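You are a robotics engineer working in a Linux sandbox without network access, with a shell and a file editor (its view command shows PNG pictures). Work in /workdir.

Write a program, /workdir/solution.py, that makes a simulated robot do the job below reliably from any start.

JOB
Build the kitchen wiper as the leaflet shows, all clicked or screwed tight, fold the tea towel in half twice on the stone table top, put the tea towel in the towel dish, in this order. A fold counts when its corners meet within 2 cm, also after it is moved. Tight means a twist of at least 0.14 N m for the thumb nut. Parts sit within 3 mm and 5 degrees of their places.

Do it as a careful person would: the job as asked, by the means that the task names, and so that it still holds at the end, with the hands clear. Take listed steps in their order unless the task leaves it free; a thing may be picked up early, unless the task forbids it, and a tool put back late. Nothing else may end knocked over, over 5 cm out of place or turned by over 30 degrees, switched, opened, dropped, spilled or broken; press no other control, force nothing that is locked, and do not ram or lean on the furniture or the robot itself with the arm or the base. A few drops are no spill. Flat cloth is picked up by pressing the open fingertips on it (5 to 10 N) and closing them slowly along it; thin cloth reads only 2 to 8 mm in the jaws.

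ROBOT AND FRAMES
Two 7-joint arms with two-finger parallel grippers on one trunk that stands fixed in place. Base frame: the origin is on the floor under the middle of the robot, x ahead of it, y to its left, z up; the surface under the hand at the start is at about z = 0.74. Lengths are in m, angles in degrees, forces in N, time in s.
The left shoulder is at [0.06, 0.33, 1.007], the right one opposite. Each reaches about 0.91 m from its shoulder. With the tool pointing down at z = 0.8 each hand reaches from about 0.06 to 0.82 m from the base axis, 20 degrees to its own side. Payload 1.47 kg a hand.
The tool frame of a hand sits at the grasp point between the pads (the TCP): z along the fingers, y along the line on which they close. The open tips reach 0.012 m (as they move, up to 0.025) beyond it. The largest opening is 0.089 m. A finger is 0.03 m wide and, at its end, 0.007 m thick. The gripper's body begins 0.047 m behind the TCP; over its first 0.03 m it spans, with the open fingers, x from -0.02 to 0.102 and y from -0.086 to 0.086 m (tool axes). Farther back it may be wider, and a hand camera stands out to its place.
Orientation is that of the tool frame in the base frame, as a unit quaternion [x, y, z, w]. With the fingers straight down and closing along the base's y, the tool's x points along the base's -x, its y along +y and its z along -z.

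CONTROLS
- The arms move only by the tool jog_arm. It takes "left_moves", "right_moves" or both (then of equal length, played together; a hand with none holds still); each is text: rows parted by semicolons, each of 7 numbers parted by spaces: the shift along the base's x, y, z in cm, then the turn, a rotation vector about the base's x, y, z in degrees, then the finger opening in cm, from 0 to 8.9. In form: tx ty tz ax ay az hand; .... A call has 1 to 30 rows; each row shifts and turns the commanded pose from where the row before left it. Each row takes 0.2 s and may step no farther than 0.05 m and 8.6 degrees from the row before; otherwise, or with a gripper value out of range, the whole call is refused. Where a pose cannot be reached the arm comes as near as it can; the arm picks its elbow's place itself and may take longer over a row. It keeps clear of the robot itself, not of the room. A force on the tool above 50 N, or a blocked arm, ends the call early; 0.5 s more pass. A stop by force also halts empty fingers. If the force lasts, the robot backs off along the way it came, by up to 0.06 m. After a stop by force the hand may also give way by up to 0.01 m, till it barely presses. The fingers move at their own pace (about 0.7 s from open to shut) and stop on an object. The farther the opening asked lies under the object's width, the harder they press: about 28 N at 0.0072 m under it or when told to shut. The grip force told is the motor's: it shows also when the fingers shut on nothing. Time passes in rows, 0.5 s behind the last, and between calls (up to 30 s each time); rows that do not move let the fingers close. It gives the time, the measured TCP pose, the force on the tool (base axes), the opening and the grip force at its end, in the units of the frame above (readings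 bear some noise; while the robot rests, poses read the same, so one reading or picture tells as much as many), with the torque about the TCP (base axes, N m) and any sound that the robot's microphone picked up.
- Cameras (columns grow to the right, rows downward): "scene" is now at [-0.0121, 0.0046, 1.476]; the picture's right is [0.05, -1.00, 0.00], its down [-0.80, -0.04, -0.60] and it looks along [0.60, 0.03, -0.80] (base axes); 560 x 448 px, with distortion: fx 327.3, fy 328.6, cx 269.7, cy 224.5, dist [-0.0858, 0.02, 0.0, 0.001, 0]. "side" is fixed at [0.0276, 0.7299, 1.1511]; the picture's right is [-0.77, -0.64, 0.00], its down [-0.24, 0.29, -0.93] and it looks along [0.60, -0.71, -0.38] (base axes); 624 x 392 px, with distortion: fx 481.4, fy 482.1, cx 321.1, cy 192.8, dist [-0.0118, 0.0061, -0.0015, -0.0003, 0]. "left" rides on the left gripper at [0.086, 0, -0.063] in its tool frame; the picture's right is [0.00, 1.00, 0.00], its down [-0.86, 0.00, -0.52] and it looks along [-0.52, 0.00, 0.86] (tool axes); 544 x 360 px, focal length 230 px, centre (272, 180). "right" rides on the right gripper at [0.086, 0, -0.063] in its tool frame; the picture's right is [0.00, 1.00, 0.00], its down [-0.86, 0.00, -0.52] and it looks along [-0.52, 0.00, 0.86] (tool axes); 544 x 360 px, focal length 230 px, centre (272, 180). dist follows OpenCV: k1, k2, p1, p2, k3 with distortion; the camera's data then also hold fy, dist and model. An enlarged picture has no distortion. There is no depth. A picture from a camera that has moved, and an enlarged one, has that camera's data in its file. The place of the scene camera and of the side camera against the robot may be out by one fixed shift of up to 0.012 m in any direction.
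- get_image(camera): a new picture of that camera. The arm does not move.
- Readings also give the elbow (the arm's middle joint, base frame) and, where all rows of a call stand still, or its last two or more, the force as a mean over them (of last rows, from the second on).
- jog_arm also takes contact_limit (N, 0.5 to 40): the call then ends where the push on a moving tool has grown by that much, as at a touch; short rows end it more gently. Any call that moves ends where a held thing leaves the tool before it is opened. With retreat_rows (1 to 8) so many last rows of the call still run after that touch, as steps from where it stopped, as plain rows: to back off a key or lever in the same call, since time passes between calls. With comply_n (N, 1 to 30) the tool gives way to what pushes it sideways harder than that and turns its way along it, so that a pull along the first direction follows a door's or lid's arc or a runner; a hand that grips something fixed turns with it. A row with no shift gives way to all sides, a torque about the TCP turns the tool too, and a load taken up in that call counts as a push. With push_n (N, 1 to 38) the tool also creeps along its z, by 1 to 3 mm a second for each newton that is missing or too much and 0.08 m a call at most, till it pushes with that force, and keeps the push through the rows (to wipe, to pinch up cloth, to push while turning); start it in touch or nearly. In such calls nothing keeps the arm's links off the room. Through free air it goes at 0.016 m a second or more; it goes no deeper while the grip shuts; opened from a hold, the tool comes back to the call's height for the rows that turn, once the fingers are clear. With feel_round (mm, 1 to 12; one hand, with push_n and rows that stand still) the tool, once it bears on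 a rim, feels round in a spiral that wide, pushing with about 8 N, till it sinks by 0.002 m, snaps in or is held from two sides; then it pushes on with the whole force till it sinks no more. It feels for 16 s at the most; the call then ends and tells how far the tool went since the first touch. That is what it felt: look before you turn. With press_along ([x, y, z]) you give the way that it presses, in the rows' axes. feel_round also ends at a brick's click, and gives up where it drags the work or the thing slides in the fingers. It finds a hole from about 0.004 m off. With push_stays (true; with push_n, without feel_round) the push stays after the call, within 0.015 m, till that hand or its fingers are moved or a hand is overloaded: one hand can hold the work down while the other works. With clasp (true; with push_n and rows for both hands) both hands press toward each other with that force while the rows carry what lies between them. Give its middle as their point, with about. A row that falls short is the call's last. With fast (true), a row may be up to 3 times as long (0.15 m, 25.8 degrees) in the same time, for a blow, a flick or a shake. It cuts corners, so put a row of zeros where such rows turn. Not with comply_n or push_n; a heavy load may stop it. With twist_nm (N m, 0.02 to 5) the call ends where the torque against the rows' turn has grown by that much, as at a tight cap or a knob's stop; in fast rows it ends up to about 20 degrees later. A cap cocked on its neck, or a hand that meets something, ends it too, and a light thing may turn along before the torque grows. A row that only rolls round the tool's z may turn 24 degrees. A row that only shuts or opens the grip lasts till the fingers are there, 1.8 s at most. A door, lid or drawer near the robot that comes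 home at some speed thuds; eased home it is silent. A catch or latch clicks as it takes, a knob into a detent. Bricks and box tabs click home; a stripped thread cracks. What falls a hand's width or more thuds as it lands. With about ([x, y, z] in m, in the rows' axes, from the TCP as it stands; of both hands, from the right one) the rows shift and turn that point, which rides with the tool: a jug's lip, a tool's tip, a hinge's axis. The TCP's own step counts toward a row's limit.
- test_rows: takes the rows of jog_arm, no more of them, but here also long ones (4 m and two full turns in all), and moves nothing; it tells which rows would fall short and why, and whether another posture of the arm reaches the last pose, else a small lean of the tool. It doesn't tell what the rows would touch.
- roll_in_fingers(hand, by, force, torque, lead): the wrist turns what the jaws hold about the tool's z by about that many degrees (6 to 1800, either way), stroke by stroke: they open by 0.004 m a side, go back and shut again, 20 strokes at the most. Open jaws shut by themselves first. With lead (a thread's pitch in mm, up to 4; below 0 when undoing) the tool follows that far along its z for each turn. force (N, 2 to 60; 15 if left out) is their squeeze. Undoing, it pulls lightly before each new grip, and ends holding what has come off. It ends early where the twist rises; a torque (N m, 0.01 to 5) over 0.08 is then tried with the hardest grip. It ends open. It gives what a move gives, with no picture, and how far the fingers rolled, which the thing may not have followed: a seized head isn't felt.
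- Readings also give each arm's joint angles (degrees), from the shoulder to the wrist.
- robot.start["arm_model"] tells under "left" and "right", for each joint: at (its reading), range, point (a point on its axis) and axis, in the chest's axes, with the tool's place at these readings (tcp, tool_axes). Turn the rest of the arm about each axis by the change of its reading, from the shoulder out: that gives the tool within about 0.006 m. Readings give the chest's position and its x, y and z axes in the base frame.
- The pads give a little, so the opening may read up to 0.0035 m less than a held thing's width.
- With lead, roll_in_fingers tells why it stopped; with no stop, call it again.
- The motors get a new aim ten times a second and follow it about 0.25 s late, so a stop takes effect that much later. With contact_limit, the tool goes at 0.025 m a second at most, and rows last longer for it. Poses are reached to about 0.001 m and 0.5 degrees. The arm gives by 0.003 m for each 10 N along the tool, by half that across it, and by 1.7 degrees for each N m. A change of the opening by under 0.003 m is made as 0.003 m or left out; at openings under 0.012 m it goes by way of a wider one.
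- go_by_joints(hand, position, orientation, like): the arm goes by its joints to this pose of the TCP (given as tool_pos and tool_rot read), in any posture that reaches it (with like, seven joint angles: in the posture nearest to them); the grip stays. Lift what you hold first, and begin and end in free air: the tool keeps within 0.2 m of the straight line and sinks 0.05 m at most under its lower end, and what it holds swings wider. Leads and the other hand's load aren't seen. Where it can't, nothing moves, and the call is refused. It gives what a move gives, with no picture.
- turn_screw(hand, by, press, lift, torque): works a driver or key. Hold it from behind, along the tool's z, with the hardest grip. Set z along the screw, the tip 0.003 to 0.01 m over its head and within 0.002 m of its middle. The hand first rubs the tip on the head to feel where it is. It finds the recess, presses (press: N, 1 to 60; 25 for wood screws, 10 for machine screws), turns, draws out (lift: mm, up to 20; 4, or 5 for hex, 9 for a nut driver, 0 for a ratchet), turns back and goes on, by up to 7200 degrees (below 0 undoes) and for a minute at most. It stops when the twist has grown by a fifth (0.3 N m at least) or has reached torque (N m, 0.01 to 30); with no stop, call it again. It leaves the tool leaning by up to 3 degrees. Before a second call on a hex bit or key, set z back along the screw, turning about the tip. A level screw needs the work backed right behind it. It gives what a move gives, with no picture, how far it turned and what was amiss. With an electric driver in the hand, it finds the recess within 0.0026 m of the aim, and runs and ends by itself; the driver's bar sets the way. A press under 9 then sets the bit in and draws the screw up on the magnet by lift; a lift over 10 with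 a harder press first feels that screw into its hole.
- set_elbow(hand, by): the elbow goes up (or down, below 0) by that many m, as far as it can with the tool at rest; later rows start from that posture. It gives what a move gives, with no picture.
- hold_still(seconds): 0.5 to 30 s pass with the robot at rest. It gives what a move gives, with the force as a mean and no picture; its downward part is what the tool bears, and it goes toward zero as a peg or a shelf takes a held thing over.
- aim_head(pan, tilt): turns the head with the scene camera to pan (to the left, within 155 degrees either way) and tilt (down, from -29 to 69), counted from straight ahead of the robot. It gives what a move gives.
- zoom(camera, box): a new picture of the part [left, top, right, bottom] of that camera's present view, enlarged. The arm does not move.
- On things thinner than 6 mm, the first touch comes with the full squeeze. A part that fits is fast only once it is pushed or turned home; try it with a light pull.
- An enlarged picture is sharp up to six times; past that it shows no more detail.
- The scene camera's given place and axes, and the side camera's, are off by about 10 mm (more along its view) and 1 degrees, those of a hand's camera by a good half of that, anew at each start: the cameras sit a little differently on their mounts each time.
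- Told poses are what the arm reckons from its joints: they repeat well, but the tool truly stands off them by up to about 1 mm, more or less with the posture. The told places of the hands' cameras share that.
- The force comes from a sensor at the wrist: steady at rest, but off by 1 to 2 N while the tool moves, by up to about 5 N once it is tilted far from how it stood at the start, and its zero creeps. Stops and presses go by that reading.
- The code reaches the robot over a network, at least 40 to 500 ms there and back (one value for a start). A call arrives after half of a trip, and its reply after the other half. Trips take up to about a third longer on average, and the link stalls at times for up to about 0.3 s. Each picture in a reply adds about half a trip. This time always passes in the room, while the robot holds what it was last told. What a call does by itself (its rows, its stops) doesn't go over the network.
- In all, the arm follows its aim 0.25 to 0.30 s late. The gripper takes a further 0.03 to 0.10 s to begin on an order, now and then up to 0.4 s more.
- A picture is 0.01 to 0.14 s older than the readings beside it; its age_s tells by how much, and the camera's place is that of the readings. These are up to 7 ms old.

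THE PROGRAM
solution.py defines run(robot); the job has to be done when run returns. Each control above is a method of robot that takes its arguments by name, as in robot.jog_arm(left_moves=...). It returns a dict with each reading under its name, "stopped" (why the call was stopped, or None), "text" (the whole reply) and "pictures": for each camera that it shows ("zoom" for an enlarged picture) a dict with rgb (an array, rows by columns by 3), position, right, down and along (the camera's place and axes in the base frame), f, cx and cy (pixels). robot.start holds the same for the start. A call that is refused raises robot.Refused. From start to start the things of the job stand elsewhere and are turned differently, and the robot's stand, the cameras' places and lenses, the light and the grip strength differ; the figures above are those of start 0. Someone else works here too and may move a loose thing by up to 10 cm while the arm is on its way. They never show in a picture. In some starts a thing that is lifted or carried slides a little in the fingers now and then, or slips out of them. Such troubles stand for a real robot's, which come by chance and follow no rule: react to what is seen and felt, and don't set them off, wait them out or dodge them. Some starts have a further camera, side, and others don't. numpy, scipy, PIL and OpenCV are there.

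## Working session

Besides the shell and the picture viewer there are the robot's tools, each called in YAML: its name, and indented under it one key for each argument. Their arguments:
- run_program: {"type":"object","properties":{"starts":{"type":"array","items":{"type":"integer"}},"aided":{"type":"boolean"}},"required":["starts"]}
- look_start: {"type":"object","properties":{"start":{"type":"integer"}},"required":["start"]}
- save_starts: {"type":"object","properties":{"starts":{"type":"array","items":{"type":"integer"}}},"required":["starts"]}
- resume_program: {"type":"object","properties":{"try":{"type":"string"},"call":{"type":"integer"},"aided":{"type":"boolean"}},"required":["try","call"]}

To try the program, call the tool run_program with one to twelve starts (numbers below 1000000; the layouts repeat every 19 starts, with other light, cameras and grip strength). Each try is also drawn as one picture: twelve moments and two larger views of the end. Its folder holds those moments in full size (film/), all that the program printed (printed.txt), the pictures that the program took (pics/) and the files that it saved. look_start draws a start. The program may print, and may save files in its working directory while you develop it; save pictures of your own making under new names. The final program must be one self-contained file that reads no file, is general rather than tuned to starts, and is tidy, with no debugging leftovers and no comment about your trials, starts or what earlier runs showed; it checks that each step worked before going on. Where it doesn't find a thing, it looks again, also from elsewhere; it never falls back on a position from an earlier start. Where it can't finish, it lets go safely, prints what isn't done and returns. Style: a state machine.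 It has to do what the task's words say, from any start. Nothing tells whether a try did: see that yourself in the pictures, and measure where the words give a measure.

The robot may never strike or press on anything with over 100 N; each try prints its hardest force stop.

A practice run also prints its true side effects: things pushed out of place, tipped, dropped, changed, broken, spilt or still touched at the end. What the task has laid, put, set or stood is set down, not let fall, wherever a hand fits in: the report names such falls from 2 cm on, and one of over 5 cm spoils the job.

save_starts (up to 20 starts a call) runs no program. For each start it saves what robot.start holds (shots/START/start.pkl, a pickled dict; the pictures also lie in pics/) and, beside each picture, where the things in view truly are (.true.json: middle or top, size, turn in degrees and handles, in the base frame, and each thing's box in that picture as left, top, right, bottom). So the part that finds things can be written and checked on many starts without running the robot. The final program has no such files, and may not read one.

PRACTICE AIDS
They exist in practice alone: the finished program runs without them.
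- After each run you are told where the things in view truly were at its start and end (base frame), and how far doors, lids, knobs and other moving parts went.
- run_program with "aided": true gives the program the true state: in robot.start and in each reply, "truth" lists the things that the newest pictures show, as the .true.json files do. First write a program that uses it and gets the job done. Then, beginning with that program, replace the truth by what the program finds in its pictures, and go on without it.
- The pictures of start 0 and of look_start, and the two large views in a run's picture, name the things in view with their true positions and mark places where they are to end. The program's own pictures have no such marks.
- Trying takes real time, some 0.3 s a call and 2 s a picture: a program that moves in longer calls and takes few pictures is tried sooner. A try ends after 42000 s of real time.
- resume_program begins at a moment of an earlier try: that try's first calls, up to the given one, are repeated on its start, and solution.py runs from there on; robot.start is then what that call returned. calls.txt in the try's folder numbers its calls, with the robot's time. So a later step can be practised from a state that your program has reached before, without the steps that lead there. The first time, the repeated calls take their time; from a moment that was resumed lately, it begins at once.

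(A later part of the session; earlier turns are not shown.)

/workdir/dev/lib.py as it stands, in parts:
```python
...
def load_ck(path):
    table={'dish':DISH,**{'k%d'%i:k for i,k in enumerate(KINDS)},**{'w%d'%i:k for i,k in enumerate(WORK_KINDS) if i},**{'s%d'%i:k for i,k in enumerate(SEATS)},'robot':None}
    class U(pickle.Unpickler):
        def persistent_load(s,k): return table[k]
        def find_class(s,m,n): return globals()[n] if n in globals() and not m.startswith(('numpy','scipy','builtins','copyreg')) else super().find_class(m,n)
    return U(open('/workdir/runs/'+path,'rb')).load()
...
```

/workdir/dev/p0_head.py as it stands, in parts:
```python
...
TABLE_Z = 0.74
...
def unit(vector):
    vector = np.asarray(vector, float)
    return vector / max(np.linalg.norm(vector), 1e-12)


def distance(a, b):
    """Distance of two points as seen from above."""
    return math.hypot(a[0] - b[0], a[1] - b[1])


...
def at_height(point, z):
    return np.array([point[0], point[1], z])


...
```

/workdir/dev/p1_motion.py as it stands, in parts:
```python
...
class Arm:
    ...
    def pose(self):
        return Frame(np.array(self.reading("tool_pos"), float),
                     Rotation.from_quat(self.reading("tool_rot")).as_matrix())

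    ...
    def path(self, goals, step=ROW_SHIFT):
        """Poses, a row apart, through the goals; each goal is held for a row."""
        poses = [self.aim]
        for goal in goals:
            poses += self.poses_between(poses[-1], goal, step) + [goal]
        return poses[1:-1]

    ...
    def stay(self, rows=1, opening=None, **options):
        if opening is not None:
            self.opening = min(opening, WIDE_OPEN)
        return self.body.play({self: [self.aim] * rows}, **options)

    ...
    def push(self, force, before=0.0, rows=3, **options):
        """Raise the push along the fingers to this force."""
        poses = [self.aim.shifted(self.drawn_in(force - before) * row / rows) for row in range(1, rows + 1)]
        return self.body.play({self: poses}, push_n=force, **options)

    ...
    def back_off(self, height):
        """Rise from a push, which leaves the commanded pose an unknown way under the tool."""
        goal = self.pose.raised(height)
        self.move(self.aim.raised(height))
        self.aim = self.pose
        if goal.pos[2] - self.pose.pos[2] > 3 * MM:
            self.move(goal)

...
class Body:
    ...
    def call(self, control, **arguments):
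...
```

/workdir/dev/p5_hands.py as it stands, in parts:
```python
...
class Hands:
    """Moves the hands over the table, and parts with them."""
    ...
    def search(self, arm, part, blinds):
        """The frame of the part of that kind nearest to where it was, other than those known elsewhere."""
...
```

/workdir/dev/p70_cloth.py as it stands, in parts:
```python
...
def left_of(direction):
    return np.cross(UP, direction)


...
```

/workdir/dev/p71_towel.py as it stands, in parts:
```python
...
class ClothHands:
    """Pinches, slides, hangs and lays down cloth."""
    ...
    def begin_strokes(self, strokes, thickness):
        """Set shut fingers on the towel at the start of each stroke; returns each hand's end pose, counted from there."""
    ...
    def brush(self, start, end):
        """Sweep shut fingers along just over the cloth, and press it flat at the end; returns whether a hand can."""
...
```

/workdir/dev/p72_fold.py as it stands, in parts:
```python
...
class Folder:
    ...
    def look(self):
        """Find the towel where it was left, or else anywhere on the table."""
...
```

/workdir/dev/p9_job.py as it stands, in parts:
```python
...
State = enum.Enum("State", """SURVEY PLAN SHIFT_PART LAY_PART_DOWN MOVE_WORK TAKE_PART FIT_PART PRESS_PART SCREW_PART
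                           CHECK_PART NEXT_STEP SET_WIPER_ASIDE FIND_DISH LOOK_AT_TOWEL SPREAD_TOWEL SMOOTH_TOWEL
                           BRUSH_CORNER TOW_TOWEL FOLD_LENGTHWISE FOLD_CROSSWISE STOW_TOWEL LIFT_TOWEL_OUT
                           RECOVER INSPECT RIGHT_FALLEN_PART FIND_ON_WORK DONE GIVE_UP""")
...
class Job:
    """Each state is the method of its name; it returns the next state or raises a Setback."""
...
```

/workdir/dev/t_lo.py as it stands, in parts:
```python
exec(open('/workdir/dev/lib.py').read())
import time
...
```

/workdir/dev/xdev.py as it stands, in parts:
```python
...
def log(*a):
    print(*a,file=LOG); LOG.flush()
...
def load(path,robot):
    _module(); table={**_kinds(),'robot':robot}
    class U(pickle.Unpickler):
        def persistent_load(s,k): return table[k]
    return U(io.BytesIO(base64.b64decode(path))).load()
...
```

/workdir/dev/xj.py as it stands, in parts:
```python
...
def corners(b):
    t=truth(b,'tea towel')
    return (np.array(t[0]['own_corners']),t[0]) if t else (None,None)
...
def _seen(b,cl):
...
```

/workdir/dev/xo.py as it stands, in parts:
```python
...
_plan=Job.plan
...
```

```bash
cd /workdir/dev; for s in 163 164 169 170; do echo == $s; grep -E "^LAY|^RESULT|size|slack" ../runs/075_start$s/log.txt | tail -17 | cut -c1-230; done; ls ../runs/075_start169 | grep -v ck | tr '\n' ' '
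```

```text
== 163
RESULT seen [0.534 0.014] open 1.00/1.00 merits [(0.89, 1.7), (0.89, 2.0), (0.92, 1.1), (0.89, 2.5)] edges 35 true [250, 251, 356, 354, 437, 432] top 9
  slack [-0.9, -1.5, 4.5, 2.2, 2.0, 1.3] [0.89, 0.92, 0.89, 0.89]
  slack [-0.9, -1.5, 4.5, 2.2, 2.0, 1.3] [0.89, 0.92, 0.89, 0.89]
  slack [-0.9, -1.5, 4.5, 2.2, 2.0, 1.3] [0.89, 0.92, 0.89, 0.89]
RESULT seen [0.532 0.001] open 0.50/0.53 merits [(0.59, 3.5), (0.96, 1.5), (0.89, 1.9), (0.86, 2.6)] edges 26 true [8, 7, 357, 354, 358, 353] top 23
  size [354.1275 123.7353 359.1135 127.5187]
LAY hang max 37 ahead [ -4. -15.  19.  -2.] side [49. 49. 63. 50.] z [61. 67. 70. 61.] 0.0043 [0.476, -0.46]
LAY hauled max 20 ahead [-152. -149. -142. -152.] side [55. 53. 67. 54.] z [ 3. 14.  1.  2.] 0.0043 [0.476, -0.46]
LAY landed max 21 ahead [-161. -158. -150. -160.] side [55. 53. 67. 55.] z [ 4. 14.  1.  2.] 0.0043 [0.476, -0.46]
RESULT seen [ 0.383 -0.103] open 0.26/0.27 merits [(0.9, 1.5), (0.95, 2.7), (0.97, 3.1)] edges 8 true [11, 16, 21, 2, 17, 12] top 18
  size [124.2058 180.217  136.5662 180.1465]
LAY scooped max 20 ahead [-169. -165. -161. -168.] side [26. 25. 40. 25.] z [ 3. 14.  1.  2.] 0.0043 [0.476, -0.46]
LAY hang max 28 ahead [ 5. -7. 17.  7.] side [49. 47. 62. 49.] z [66. 69. 69. 64.] 0.0043 [0.476, -0.46]
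LAY hauled max 19 ahead [-127. -126. -120. -127.] side [57. 53. 65. 57.] z [ 8. 18.  5.  6.] 0.0043 [0.476, -0.46]
LAY landed max 19 ahead [-159. -158. -153. -159.] side [56. 52. 65. 56.] z [ 7. 18.  5.  6.] 0.0043 [0.476, -0.46]
RESULT seen [ 0.478 -0.461] open 0.26/0.27 merits [(0.92, 1.3), (0.89, 4.0), (0.96, 3.4)] edges 8 true [11, 11, 19, 2, 11, 13] top 28
  size [126.2561 183.8262 130.1791 178.4415]
== 164
RESULT seen [ 0.521 -0.003] open 1.00/1.00 merits [(0.94, 1.0), (0.94, 2.4), (0.85, 0.4), (0.81, 4.8)] edges 36 true [256, 253, 357, 353, 442, 432] top 7
  slack [0.9, -1.8, 3.5, -4.1, 4.2, -4.0] [0.94, 0.85, 0.81, 0.94]
  slack [0.9, -1.8, 3.5, -4.1, 4.2, -4.0] [0.94, 0.85, 0.81, 0.94]
  slack [0.9, -1.8, 3.5, -4.1, 4.2, -4.0] [0.94, 0.85, 0.81, 0.94]
RESULT seen [0.522 0.002] open 0.50/0.51 merits [(0.89, 2.5), (0.96, 2.5), (0.87, 1.3), (0.87, 2.2)] edges 32 true [4, 11, 354, 350, 358, 346] top 14
  size [353.462  125.8708 359.6613 127.0227]
LAY hang max 27 ahead [ -1.   4. -19. -18.] side [49. 54. 64. 39.] z [59. 67. 71. 64.] 0.0044 [0.555, -0.493]
LAY hauled max 18 ahead [-153. -147. -152. -150.] side [55. 59. 53. 47.] z [ 2.  1. 17. 11.] 0.004 [0.555, -0.493]
LAY landed max 18 ahead [-162. -156. -161. -158.] side [54. 58. 52. 46.] z [ 2.  1. 17. 11.] 0.004 [0.555, -0.493]
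RESULT seen [ 0.474 -0.104] open 0.24/0.27 merits [(0.91, 1.7), (0.98, 1.4), (0.96, 1.4), (0.97, 3.5)] edges 4 true [7, 9, 18, 13, 15, 16] top 17
  size [125.7538 170.569  130.2863 168.9301]
LAY scooped max 18 ahead [-159. -153. -157. -156.] side [61. 65. 59. 53.] z [ 2.  1. 17. 11.] 0.0044 [0.555, -0.493]
LAY hang max 34 ahead [-11.   8. -22. -21.] side [66. 64. 76. 49.] z [65. 66. 78. 69.] 0.0044 [0.555, -0.493]
LAY hauled max 16 ahead [-126. -123. -122. -125.] side [71. 70. 71. 60.] z [ 7.  5. 21. 15.] 0.004 [0.555, -0.493]
LAY landed max 16 ahead [-157. -154. -153. -154.] side [69. 68. 69. 59.] z [ 7.  5. 21. 15.] 0.004 [0.555, -0.493]
RESULT seen [ 0.552 -0.492] open 0.24/0.27 merits [(0.68, 4.5), (0.86, 2.8), (0.83, 4.2), (0.71, 3.0)] edges 4 true [4, 12, 15, 13, 14, 13] top 26
  size [130.3335 172.6512 122.1663 170.059 ]
== 169
RESULT seen [0.57  0.003] open 0.99/1.00 merits [(0.86, 0.4), (0.95, 0.8), (0.83, 2.5), (0.9, 1.0)] edges 40 true [251, 252, 352, 358, 439, 431] top 11
  slack [4.7, -2.1, 2.9, 2.7, 2.0, 4.6] [0.95, 0.83, 0.9, 0.86]
  slack [4.7, -2.1, 2.9, 2.7, 2.0, 4.6] [0.95, 0.83, 0.9, 0.86]
  slack [4.7, -2.1, 2.9, 2.7, 2.0, 4.6] [0.95, 0.83, 0.9, 0.86]
RESULT seen [0.531 0.001] open 0.49/0.51 merits [(0.9, 1.8), (0.86, 0.5), (0.87, 3.1), (0.63, 5.6)] edges 32 true [13, 5, 352, 356, 358, 350] top 19
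  size [350.7452 127.1829 355.6533 126.1722]
LAY hang max 21 ahead [ -2. -16.   1.   2.] side [38. 44. 52. 41.] z [59. 70. 65. 60.] 0.0047 [0.659, -0.486]
LAY hauled max 20 ahead [-153. -148. -146. -151.] side [53. 49. 62. 54.] z [ 3. 17.  2.  2.] 0.0043 [0.659, -0.486]
LAY landed max 20 ahead [-160. -155. -153. -157.] side [52. 48. 61. 53.] z [ 3. 17.  2.  2.] 0.0043 [0.659, -0.486]
RESULT seen [ 0.535 -0.104] open 0.26/0.27 merits [(0.84, 4.4), (0.93, 1.9), (0.98, 1.6), (0.35, 6.8)] edges 4 true [15, 9, 19, 3, 11, 16] top 17
  size [127.1769 180.096  131.2572 176.6567]
LAY scooped max 19 ahead [-153. -150. -146. -151.] side [70. 66. 78. 71.] z [ 3. 17.  3.  3.] 0.0043 [0.659, -0.486]
LAY hang max 23 ahead [ -1. -18.   2.   4.] side [52. 51. 63. 55.] z [65. 72. 69. 65.] 0.0043 [0.659, -0.486]
LAY hauled max 21 ahead [-127. -123. -120. -125.] side [51. 46. 62. 55.] z [ 8. 21.  8.  8.] 0.0043 [0.659, -0.486]
LAY landed max 21 ahead [-159. -154. -152. -157.] side [51. 44. 60. 54.] z [ 8. 21.  8.  8.] 0.0043 [0.659, -0.486]
RESULT seen [ 0.662 -0.49 ] open 0.26/0.27 merits [(0.67, 4.8), (0.8, 3.6), (0.83, 3.3)] edges 7 true [16, 8, 21, 4, 12, 16] top 21
  size [128.5603 182.8075 133.0036 176.8136]
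== 170
RESULT seen [0.544 0.007] open 1.00/1.00 merits [(0.94, 1.5), (0.95, 0.4), (0.89, 3.7), (0.85, 0.3)] edges 35 true [252, 253, 355, 356, 436, 436] top 9
  slack [-1.1, 3.4, 1.3, 2.6, 5.6, -0.5] [0.95, 0.89, 0.85, 0.94]
  slack [-1.1, 3.4, 1.3, 2.6, 5.6, -0.5] [0.95, 0.89, 0.85, 0.94]
  slack [-1.1, 3.4, 1.3, 2.6, 5.6, -0.5] [0.95, 0.89, 0.85, 0.94]
RESULT seen [0.534 0.002] open 0.50/0.55 merits [(0.95, 1.7), (0.97, 1.1), (0.94, 1.2), (0.85, 1.8)] edges 32 true [3, 4, 350, 355, 352, 353] top 9
  size [355.0711 126.6164 353.0394 127.1443]
LAY hang max 22 ahead [  2.   6. -16.  -3.] side [47. 57. 54. 47.] z [62. 68. 70. 60.] 0.0045 [0.569, -0.433]
LAY hauled max 11 ahead [-151. -148. -151. -153.] side [56. 61. 53. 51.] z [3. 2. 7. 4.] 0.0039 [0.569, -0.433]
LAY landed max 10 ahead [-160. -157. -159. -162.] side [56. 60. 52. 51.] z [3. 2. 7. 4.] 0.0039 [0.569, -0.433]
RESULT seen [ 0.427 -0.104] open 0.25/0.27 merits [(0.97, 1.8), (0.96, 1.1), (0.98, 0.6), (0.84, 5.1)] edges 4 true [5, 4, 10, 5, 6, 10] top 15
  size [125.7366 171.8118 134.5795 169.5587]
LAY scooped max 10 ahead [-161. -158. -160. -163.] side [53. 57. 49. 48.] z [3. 2. 7. 3.] 0.0048 [0.569, -0.433]
LAY hang max 29 ahead [ -1.   2. -24. -11.] side [59. 59. 67. 53.] z [62. 66. 75. 61.] 0.0045 [0.569, -0.433]
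LAY hauled max 17 ahead [-129. -123. -120. -132.] side [69. 71. 76. 64.] z [ 6.  6. 11.  7.] 0.0045 [0.569, -0.433]
LAY landed max 17 ahead [-158. -153. -150. -160.] side [65. 68. 73. 61.] z [ 7.  6. 11.  7.] 0.0045 [0.569, -0.433]
RESULT seen [ 0.565 -0.432] open 0.25/0.28 merits [(0.49, 6.1), (0.9, 3.0), (0.45, 6.3)] edges 6 true [7, 16, 7, 4, 12, 11] top 25
  size [128.8902 178.3937 128.6069 170.5086]
calls.txt film film.png log.txt pics printed.txt s01_plan.npz s01_seen.png s02_plan.npz s02_seen.png s03_plan.npz s03_seen.png s04_plan.npz s04_seen.png s05_plan.npz s05_seen.png s06_plan.npz s06_seen.png s07_plan.npz s07_seen.png s08_plan.npz s08_seen.png s09_plan.npz s09_seen.png s10_plan.npz s10_seen.png s11_plan.npz s11_seen.png s12_plan.npz s12_seen.png s13_plan.npz s13_seen.png s14_plan.npz s14_seen.png s15_plan.npz s15_seen.png s16_plan.npz s16_seen.png s17_plan.npz s17_seen.png s18_plan.npz s18_seen.png s19_plan.npz s19_seen.png s20_plan.npz s20_seen.png s21_plan.npz s21_seen.png s22_plan.npz s22_seen.png solution.py 
```

```bash
cd /workdir/runs; ls 075_start169/film 075_start169/pics | head -30; ls 075_start169/pics | tail -6; cd ../dev; python3 - <<'EOF'
import cv2,glob,numpy as np
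ims=[]
for s in (163,164,169):
    d='/workdir/runs/075_start%d/'%s
    z=sorted(glob.glob(d+'pics/*right.png'),key=lambda p:int(p.split('/')[-1].split('_')[0]))[-6:]
    print(z)
    se=sorted(glob.glob(d+'s*_seen.png'))[-3:]
    ims.append(np.hstack([cv2.imread(p) for p in se]))
cv2.imwrite('/workdir/pics/m.png',np.vstack(ims))
EOF
```

```text
075_start169/film:
00_0s.png
01_70s.png
02_189s.png
03_298s.png
04_473s.png
05_900s.png
06_1109s.png
07_1500s.png
08_1682s.png
09_2071s.png
10_2184s.png
11_2204s.png

075_start169/pics:
000_left.json
000_left.png
000_right.json
000_right.png
000_scene.json
000_scene.png
000_side.json
000_side.png
005_zoom.json
005_zoom.png
006_zoom.json
006_zoom.png
007_zoom.json
007_zoom.png
010_zoom.json
968_zoom.json
968_zoom.png
969_zoom.json
969_zoom.png
972_zoom.json
972_zoom.png
['/workdir/runs/075_start163/pics/000_right.png']
['/workdir/runs/075_start164/pics/000_right.png']
['/workdir/runs/075_start169/pics/000_right.png']
```

View /workdir/pics/m.png

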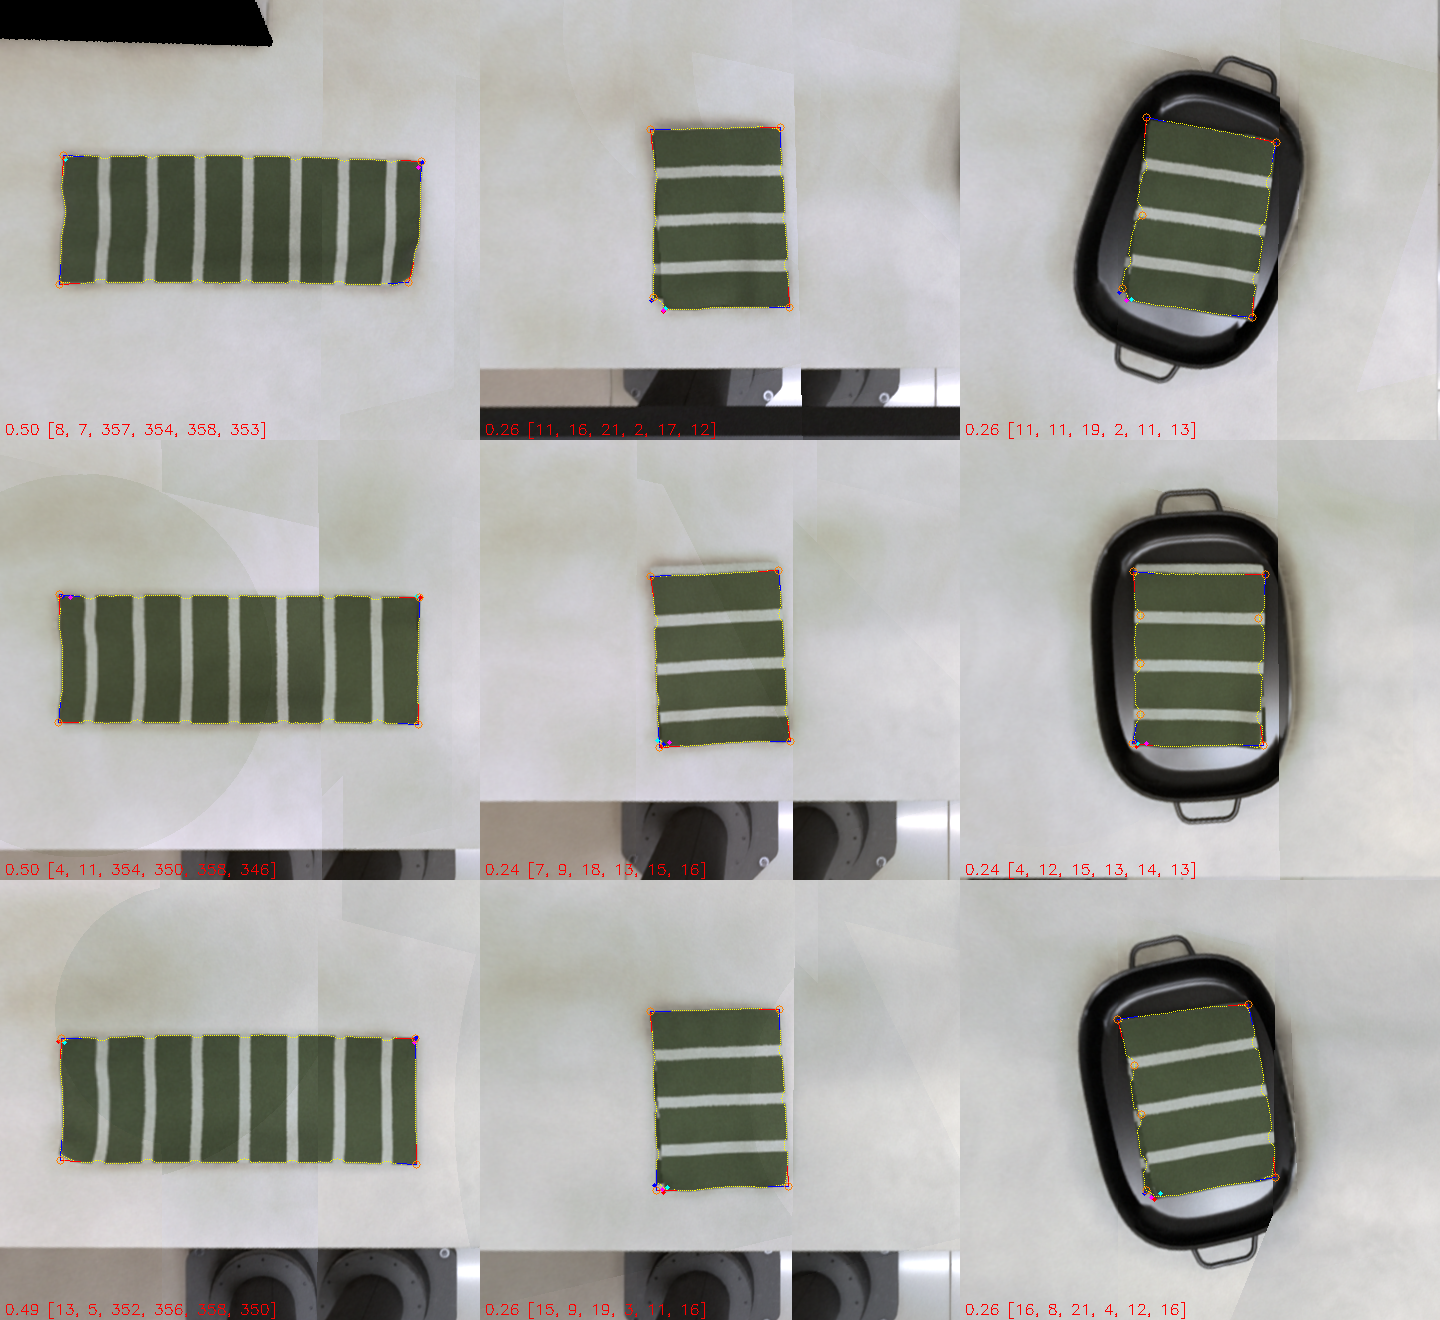

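```bash
cd /workdir/dev; python3 - <<'EOF'
import glob,numpy as np
for s in (163,164,169,170,166):
    d='/workdir/runs/075_start%d/'%s
    print(s,[((np.load(p)['true'][:,2]-0.74)*1000).round().astype(int).tolist() for p in sorted(glob.glob(d+'s*_plan.npz'))[-8:]])
EOF
```

```text
163 [[2, 12, 1, 2], [1, 11, 1, 3], [1, 11, 1, 3], [1, 8, 1, 2], [1, 9, 1, 2], [1, 9, 3, 1], [4, 14, 1, 2], [8, 18, 5, 6]]
164 [[1, 1, 14, 1], [1, 1, 15, 1], [1, 1, 7, 1], [1, 1, 7, 1], [1, 1, 7, 1], [1, 2, 14, 7], [2, 1, 17, 11], [7, 5, 20, 15]]
169 [[3, 12, 3, 2], [3, 11, 1, 1], [3, 11, 1, 1], [3, 11, 1, 1], [3, 11, 1, 1], [1, 13, 2, 1], [3, 17, 3, 2], [8, 21, 8, 8]]
170 [[6, 1, 1, 3], [6, 1, 1, 3], [1, 2, 1, 3], [1, 1, 1, 3], [1, 3, 1, 3], [2, 3, 3, 1], [3, 2, 7, 4], [7, 6, 11, 7]]
166 [[4, 3, 1, 1], [1, 4, 1, 1], [1, 3, 13, 1], [1, 3, 10, 1], [2, 3, 10, 1], [7, 4, 1, 2], [10, 8, 2, 1], [14, 13, 7, 5]]
```

```bash
cd /workdir/dev; python3 - <<'EOF'
import glob,numpy as np,itertools
rows=[]
for d in sorted(glob.glob('/workdir/runs/07[0-5]_start*')):
    ps=sorted(glob.glob(d+'/s*_plan.npz'))
    T=[np.load(p)['true'] for p in ps]
    for i,t in enumerate(T):
        if np.ndim(t)<2 or i<3: continue
        D=max(np.linalg.norm(a-b) for a,b in itertools.combinations(t,2))
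        if D<0.04 and t[0,1]<-0.28 and np.ndim(T[i-3])==2 and np.linalg.norm(T[i-3][0]-T[i-3][1])>0.2:
            D2=max(np.linalg.norm((a-b)[:2]) for a,b in itertools.combinations(t,2))
            Dp=max(np.linalg.norm(a-b) for a,b in itertools.combinations(T[i-1],2))
            rows.append((round(D*1000),round(D2*1000),round(Dp*1000),round((T[i-3][:,2].max()-0.74)*1000),int(np.argmax(T[i-3][:,2])),round(np.ptp(t[:,2])*1000),d.split('/')[-1]))
for r in sorted(rows): print(r)
EOF
grep -l brushed ../runs/07*/log.txt
```

```text
(7, 5, 8, 1, 0, 5, '070_start80')
(7, 5, 8, 1, 0, 5, '073_start126')
(7, 5, 8, 1, 0, 6, '073_start127')
(7, 6, 31, 2, 3, 5, '070_start93')
(7, 7, 10, 3, 3, 3, '073_start121')
(8, 4, 9, 12, 3, 7, '072_start115')
(8, 7, 10, 4, 1, 5, '075_start167')
(8, 8, 6, 2, 3, 4, '073_start119')
(9, 6, 7, 2, 1, 6, '070_start79')
(9, 6, 10, 3, 1, 7, '073_start122')
(9, 7, 9, 1, 0, 7, '075_start171')
(9, 7, 9, 2, 3, 5, '075_start168')
(9, 9, 9, 5, 2, 8, '070_start76')
(9, 9, 13, 1, 0, 3, '072_start113')
(10, 5, 10, 10, 2, 9, '075_start166')
(10, 6, 10, 6, 3, 8, '070_start82')
(10, 9, 11, 2, 1, 5, '072_start116')
(10, 10, 9, 5, 3, 5, '075_start171')
(10, 10, 10, 2, 1, 4, '070_start94')
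(10, 10, 10, 2, 1, 5, '075_start166')
(11, 4, 11, 9, 3, 10, '072_start107')
(11, 9, 9, 6, 3, 7, '070_start88')
(11, 10, 8, 3, 1, 5, '073_start130')
(11, 10, 10, 3, 3, 5, '073_start124')
(11, 10, 10, 6, 2, 6, '075_start173')
(11, 10, 12, 4, 2, 5, '072_start112')
(11, 11, 9, 9, 1, 6, '072_start111')
(12, 11, 10, 1, 0, 6, '070_start94')
(12, 11, 10, 2, 3, 3, '072_start109')
(12, 11, 12, 3, 1, 6, '070_start77')
(12, 12, 9, 1, 0, 3, '072_start110')
(12, 12, 9, 2, 1, 5, '072_start108')
(12, 12, 11, 8, 2, 5, '075_start173')
(12, 12, 12, 7, 2, 4, '073_start129')
(12, 12, 18, 1, 0, 4, '073_start120')
(13, 11, 9, 4, 2, 6, '075_start168')
(13, 13, 8, 3, 3, 2, '073_start123')
(14, 13, 9, 10, 2, 8, '070_start90')
(15, 11, 18, 7, 2, 15, '075_start164')
(16, 16, 10, 3, 1, 5, '075_start170')
(18, 16, 12, 5, 1, 10, '073_start128')
(19, 14, 21, 9, 1, 13, '075_start163')
(20, 16, 19, 11, 2, 14, '072_start111')
(21, 16, 19, 11, 1, 13, '075_start169')
../runs/072_start110/log.txt
../runs/072_start117/log.txt
../runs/073_start123/log.txt
../runs/073_start127/log.txt
../runs/075_start164/log.txt
../runs/075_start165/log.txt
../runs/075_start173/log.txt
```

```bash
cd /workdir/dev; python3 - <<'EOF'
import glob,numpy as np,re
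for d in "072_start110 072_start117 073_start123 073_start127 075_start164 075_start165 075_start173".split():
    d='/workdir/runs/'+d; ps=sorted(glob.glob(d+'/s*_plan.npz')); T=[np.load(p)['true'] for p in ps]; i=-1
    for l in open(d+'/log.txt'):
        if l.startswith('RESULT seen'): i+=1
        if 'brushed' in l and i+1<len(T):
            tip=np.array([float(x) for x in re.findall(r'-?\d+\.\d*',l)]); k=np.argmin(np.linalg.norm(T[i]-tip,axis=1))
            print(d[-12:],i,k,((T[i][k]-tip)*1000).round(),((T[i+1][k]-tip)*1000).round())
EOF
```

```text
072_start110 3 3 [-48. -36.   0.] [-32. -13.   0.]
072_start110 5 3 [-44. -39.   0.] [-30. -10.   0.]
072_start117 4 2 [-10. -41.   0.] [ 15. -23.   0.]
073_start123 3 3 [  3. -14.   3.] [  6. -14.   2.]
073_start123 4 3 [  2. -16.   2.] [21. 10.  2.]
073_start127 2 3 [-44. -15.   0.] [-33.  -5.   0.]
073_start127 3 3 [-46. -13.   0.] [-34.  -2.   0.]
075_start164 8 3 [ 4. -6. -6.] [159. 206.   0.]
075_start165 26 1 [ -6. -25.   0.] [ -8. -25.   0.]
075_start165 27 3 [ 1. 22. 22.] [ 0.  8. 15.]
075_start173 11 3 [-27.  47.   0.] [ 2. 20.  0.]
075_start173 12 3 [-31.  49.   0.] [-3. 22.  0.]
```

```bash
cd /workdir/dev; python3 - <<'EOF'
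import glob,numpy as np,re
out=[]
for d in sorted(glob.glob('/workdir/runs/0[67][0-9]_start*')):
    ps=sorted(glob.glob(d+'/s*_plan.npz'))
    if not ps: continue
    T=[np.load(p)['true'] for p in ps]; i=-1; t=0; ck=None
    for l in open(d+'/log.txt'):
        m=re.match(r'(\d+) t([\d.]+)',l)
        if m: t=float(m[2])
        if l.startswith('CHECKPOINT'): ck=l.split()[1]
        if l.startswith('RESULT seen'):
            i+=1; o=float(re.search(r'open ([\d.]+)',l)[1])
            if i<len(T) and np.ndim(T[i])==2 and o>0.97 and T[i][:,2].max()>0.748: out.append((t,d.split('/')[-1],ck,o,((T[i][:,2]-.74)*1000).round().tolist()))
for r in sorted(out)[:16]: print(r)
EOF
cat xk.py; cat x8.py | head -40; nproc
```

```text
(443.3, '066_start18', '234', 0.99, [1.0, 1.0, 1.0, 13.0])
(474.9, '066_start18', '257', 0.99, [1.0, 1.0, 1.0, 13.0])
(904.4, '070_start82', '591', 1.0, [1.0, 1.0, 1.0, 10.0])
(932.2, '070_start82', '614', 1.0, [1.0, 1.0, 1.0, 10.0])
(940.6, '069_start65', '578', 0.99, [1.0, 5.0, 11.0, 2.0])
(1086.2, '069_start75', '628', 0.99, [4.0, 1.0, 1.0, 19.0])
(1106.4, '072_start111', '638', 0.98, [1.0, 1.0, 11.0, 7.0])
(1118.8, '069_start75', '650', 1.0, [4.0, 1.0, 1.0, 10.0])
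(1135.4, '072_start107', '710', 0.99, [1.0, 1.0, 1.0, 10.0])
(1135.8, '068_start42', '653', 1.0, [1.0, 1.0, 1.0, 19.0])
(1150.7, '072_start115', '620', 0.99, [2.0, 1.0, 4.0, 13.0])
(1164.3, '072_start107', '730', 1.0, [1.0, 1.0, 1.0, 9.0])
(1188.1, '072_start115', '642', 0.99, [2.0, 1.0, 3.0, 13.0])
(1219.1, '070_start90', '718', 0.98, [1.0, 1.0, 10.0, 1.0])
(1228.7, '072_start115', '666', 0.99, [1.0, 1.0, 3.0, 12.0])
(1256.4, '070_start90', '740', 0.98, [1.0, 1.0, 10.0, 1.0])
def _skip(self):
    """dev: throw the parts off the table instead of building"""
    b,H=self.bench,self.hands; b.parts.append(b.work); b.work=None
    todo=sorted(b.parts,key=lambda p:p.middle[0])
    for p in todo+todo:
        if not any(p is q for q in b.parts): continue
        try:
            g=self.builder.fetching_grasp(p); a=g.arm
            H.go(a,g.tool.raised(HOVER),min(g.opening+0.006,0.089)); a.move(g.tool.raised(0.001),step=0.015); a.stay(opening=0.0)
            yaw=a.azimuth([0.2,0,0])+a.roll(g.tool) if p.kind.is_round else None
            if yaw is None:
                y0=yaw_and_lean(g.tool)[0]; long=p.frame.yaw+(90 if p.kind is HANDLE else 0)
                yaw=min((y0+wrap(90-long,180)+k for k in (0,180)),key=lambda y:abs(a.roll(tool_frame([0.2,0,0.85],y))-180))
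            a.move(a.within_reach(a.aim.raised(0.09)),b.leaflet.kept_away(a.within_reach(a.aim.raised(0.09))),tool_frame([max(b.front-0.1,0.19),0.03,0.85],yaw)); a.stay(opening=0.06)
            b.parts=[q for q in b.parts if q is not p]
            if a.is_contorted or not a.has_arrived(a.aim): H.park(a)
        except Setback as e:
            log('skip',p.kind.name,e)
            for a in self.body.arms: H.get_clear(a); H.park(a)
    self.builder.step=len(SEATS); b.work=Part(WORK_KINDS[-1],Frame.level([b.front+0.2,b.left_end-0.22,TABLE_Z],0))
    self.wiper_is_aside=True
    return State.FIND_DISH
Job.plan=_skip
def run(robot):
    b,bench,H,B=load(CK,robot); arm=b.left
    eye=H.eyes[arm]; P={p.kind:p for p in bench.things}
    st=P[STRIP]
    g=B.fetching_grasp(st); H.go(arm,g.tool.raised(HOVER),g.opening); H.look_at(arm,st); g=B.fetching_grasp(st)
    t=Frame(st.frame.world([0,0.018,0.0045+0.025]),g.tool.axes)
    arm.reach(t.raised(0.02),opening=0.013); arm.lower(t,4,0.002); eye.look([st.middle],0.035)
    arm.stay(opening=0.0); eye.look([st.middle],0.035)
    arm.move(arm.aim.raised(0.02)); eye.look([st.middle],0.1); log(truth(b,'rubber strip'))
    arm.move(arm.aim.shifted([0,0.1,0.01]),arm.aim.raised(0.01)); eye.look([st.middle],0.1); log(truth(b,'rubber strip'))
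    arm.lower(t,4,0.003); arm.stay(opening=0.013); arm.move(arm.aim.raised(0.03))
    H.go(arm,g.tool.raised(HOVER),g.opening); H.look_at(arm,st); g=B.fetching_grasp(st)
    arm.lower(g.tool.raised(0.001),4)
    for o in (0.044,0.040,0.034,0.028,0.022,0.016):
        arm.stay(2,opening=o)
    eye.look([st.middle],0.035);arm.stay(opening=0.06); eye.look([st.middle],0.1)
2
```

```bash
cd /workdir/dev; cat > xo.py <<'EOF'
SHOTS=False; DRAW=False; STOP=[None,0,False]; FIRST=None; TMAX=1250
def variant(robot): T0.append(0)
def _look(self):
    F=self.folder; G=F.fingers; b=self.body
    for k,v in ClothHands(self.hands).__dict__.items(): G.__dict__.setdefault(k,v)
    for e in self.hands.eyes.values():
        for k,v in Hands(b,self.bench).eyes[e.arm].__dict__.items(): e.__dict__.setdefault(k,v)
    F.look(); c,t=corners(b); k=np.argmax(c[:,2]); p0=at_height(c[k],TABLE_Z)
    inw=unit(at_height(unit(c[k-1]-c[k])+unit(c[(k+1)%4]-c[k]),0))
    def rep(tag,arm):
        pic=self.hands.eyes[arm].look([p0],0.04); c,t=corners(b); d=c[k]-p0
        print(tag,k,'in %.1f side %.1f z %.1f'%(d@inw*1000,d@left_of(inw)*1000,d[2]*1000))
    for name in TREAT:
        if name=='brush':
            G.brush(p0+0.05*inw,p0-0.002*inw); arm=min(b.arms,key=lambda a:distance(a.pose.pos,p0)+a.pose.pos[2])
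        else:
            ends=G.begin_strokes([(p0+0.002*inw,p0+0.002*inw)],0.02); arm,=ends
            arm.push(name); arm.stay(5,push_n=name); rep('pressed',arm); arm.back_off(0.04)
        rep(name,arm); b.call('hold_still',seconds=5); rep('later',arm)
    return State.DONE
TREAT=[5,25,'brush']
Job.look_at_towel=_look
EOF
grep -n "class Eye" -A28 p2_vision.py p5_hands.py | cut -c1-170 | head -50; grep -n "def push" -A12 p1_motion.py; cat lib.py | head -40
```

```text
182:    def push(self, force, before=0.0, rows=3, **options):
183-        """Raise the push along the fingers to this force."""
184-        poses = [self.aim.shifted(self.drawn_in(force - before) * row / rows) for row in range(1, rows + 1)]
185-        return self.body.play({self: poses}, push_n=force, **options)
186-
187-    def shut_slowly(self, force, step=0.004):
188-        """Shut the fingers bit by bit while they push with this force."""
189-        openings = [*np.arange(self.opening - step, 0.012, -step), 0.0, 0.0]
190-        moves = self.rows([self.aim] * len(openings), openings)
191-        self.body.call("jog_arm", push_n=force, **{f"{self.side}_moves": moves})
192-        self.aim, self.opening = self.pose, 0.0
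193-
194-    def spin(self, angle, rate=23.0, **options):
import glob,os,pickle,json,sys
_d=os.path.dirname(os.path.abspath(__file__))
for _f in sorted(glob.glob(_d+'/p[0-9]*.py')):
    exec(compile(open(_f).read(),_f,'exec'))
np.set_printoptions(precision=4,suppress=True,linewidth=170)
from PIL import Image
def overlay(view,items,scale=2):
    im=cv2.resize(np.clip(view.colour*140,0,255).astype(np.uint8),None,fx=scale,fy=scale,interpolation=cv2.INTER_CUBIC)
    for shape,frame,*bl in items:
        for p in view.outline(shape,frame,*bl)[3]:
            cv2.circle(im,tuple(np.round(((p+0.5)*scale-0.5)*8).astype(int).tolist()),6,(0,255,0),-1,cv2.LINE_AA,3)
    return im
def sheet(ims,cols=3,out='/workdir/pics/m.png',scale=1):
    if scale!=1: ims=[cv2.resize(i,None,fx=scale,fy=scale,interpolation=cv2.INTER_AREA) for i in ims]
    h=max(i.shape[0] for i in ims); w=max(i.shape[1] for i in ims)
    W=np.zeros((h*((len(ims)+cols-1)//cols),w*min(cols,len(ims)),3),np.uint8)
    for j,i in enumerate(ims): W[h*(j//cols):h*(j//cols)+i.shape[0],w*(j%cols):w*(j%cols)+i.shape[1]]=i
    Image.fromarray(W).save(out)
def load_pic(path):
    p=json.load(open(path[:-4]+'.json')); p['rgb']=np.array(Image.open(path).convert('RGB')); return p
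def true_things(s):
    th={}
    for f in sorted(glob.glob(f'/workdir/shots/{s%19}/pics/*.true.json')):
        for t in json.load(open(f))['things']: th[(t['name'],tuple(t.get('centre',t.get('top'))))]=t
    return list(th.values())
def true_frame(t):
    f=Frame.level(at_height(t['centre'],0.74),t['yaw'])
    o={'rubber strip':4,'wiper handle':-93.75}.get(t['name'],0)
    return Frame(f.world([0,o*MM,0]),f.axes)
log=print
def load_ck(path):
    table={'dish':DISH,**{'k%d'%i:k for i,k in enumerate(KINDS)},**{'w%d'%i:k for i,k in enumerate(WORK_KINDS) if i},**{'s%d'%i:k for i,k in enumerate(SEATS)},'robot':None}
    class U(pickle.Unpickler):
        def persistent_load(s,k): return table[k]
        def find_class(s,m,n): return globals()[n] if n in globals() and not m.startswith(('numpy','scipy','builtins','copyreg')) else super().find_class(m,n)
    return U(open('/workdir/runs/'+path,'rb')).load()
def draw(*a): pass
COUNT=[0]
def shot(*a): pass
def seen(*a): pass
```

```bash
cd /workdir/dev; python3 - <<'EOF'
__file__='/workdir/dev/lib.py'
exec(open('lib.py').read())
new=load_ck('075_start169/'+sorted(os.path.basename(p) for p in glob.glob('/workdir/runs/075_start169/ck*'))[-4])
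for p in ('066_start18/ck0257.pkl','072_start111/ck0638.pkl'):
    try:
        j=load_ck(p)
        for f in (lambda j:j,lambda j:j.body,lambda j:j.body.right,lambda j:j.hands,lambda j:j.bench,lambda j:j.folder,lambda j:j.folder.fingers,lambda j:j.hands.eyes[j.body.right],lambda j:j.bench.leaflet):
            print(p,type(f(j)).__name__,{k:str(v)[:40] for k,v in f(new).__dict__.items() if k not in f(j).__dict__})
    except Exception as e: print(p,repr(e))
EOF
grep -n "tint" p*.py | head
```

```text
066_start18/ck0257.pkl Job {'doubtful': "[Part(kind=Kind(name='thumb nut', count=", 'plans': '0'}
066_start18/ck0257.pkl Body {}
066_start18/ck0257.pkl Arm {'is_stuck': 'False'}
066_start18/ck0257.pkl Hands {'handled': "Part(kind=Kind(name='wiper', count=1, sh", 'viewpoint': '0'}
066_start18/ck0257.pkl Bench {}
066_start18/ck0257.pkl Folder {'free': '[[ True  True  True ...  True  True  Tru', 'brushings': '0', 'ridges': '1', 'scoops': '0', 'towed_line': 'None', 'lay_open': '0.9901516991631152'}
066_start18/ck0257.pkl ClothHands {'pitches': '(0, 7, -7, 14, -14)'}
066_start18/ck0257.pkl Eye {'stone': '[125. 119. 109.]'}
066_start18/ck0257.pkl Leaflet {}
072_start111/ck0638.pkl Job {}
072_start111/ck0638.pkl Body {}
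072_start111/ck0638.pkl Arm {}
072_start111/ck0638.pkl Hands {}
072_start111/ck0638.pkl Bench {}
072_start111/ck0638.pkl Folder {'ridges': '1', 'towed_line': 'None'}
072_start111/ck0638.pkl ClothHands {}
072_start111/ck0638.pkl Eye {'stone': '[125. 119. 109.]'}
072_start111/ck0638.pkl Leaflet {}
p2_vision.py:92:        """The median of the pixels that have about the tint of the stone."""
p3_parts.py:334:        tint = cv2.filter2D(abs(self.colour[..., 0] - self.colour[..., 2]), -1, band)
p3_parts.py:335:        cores = (rim > 1.04) & (depth > 0.2 + unevenness) & (tint < 0.2)
```

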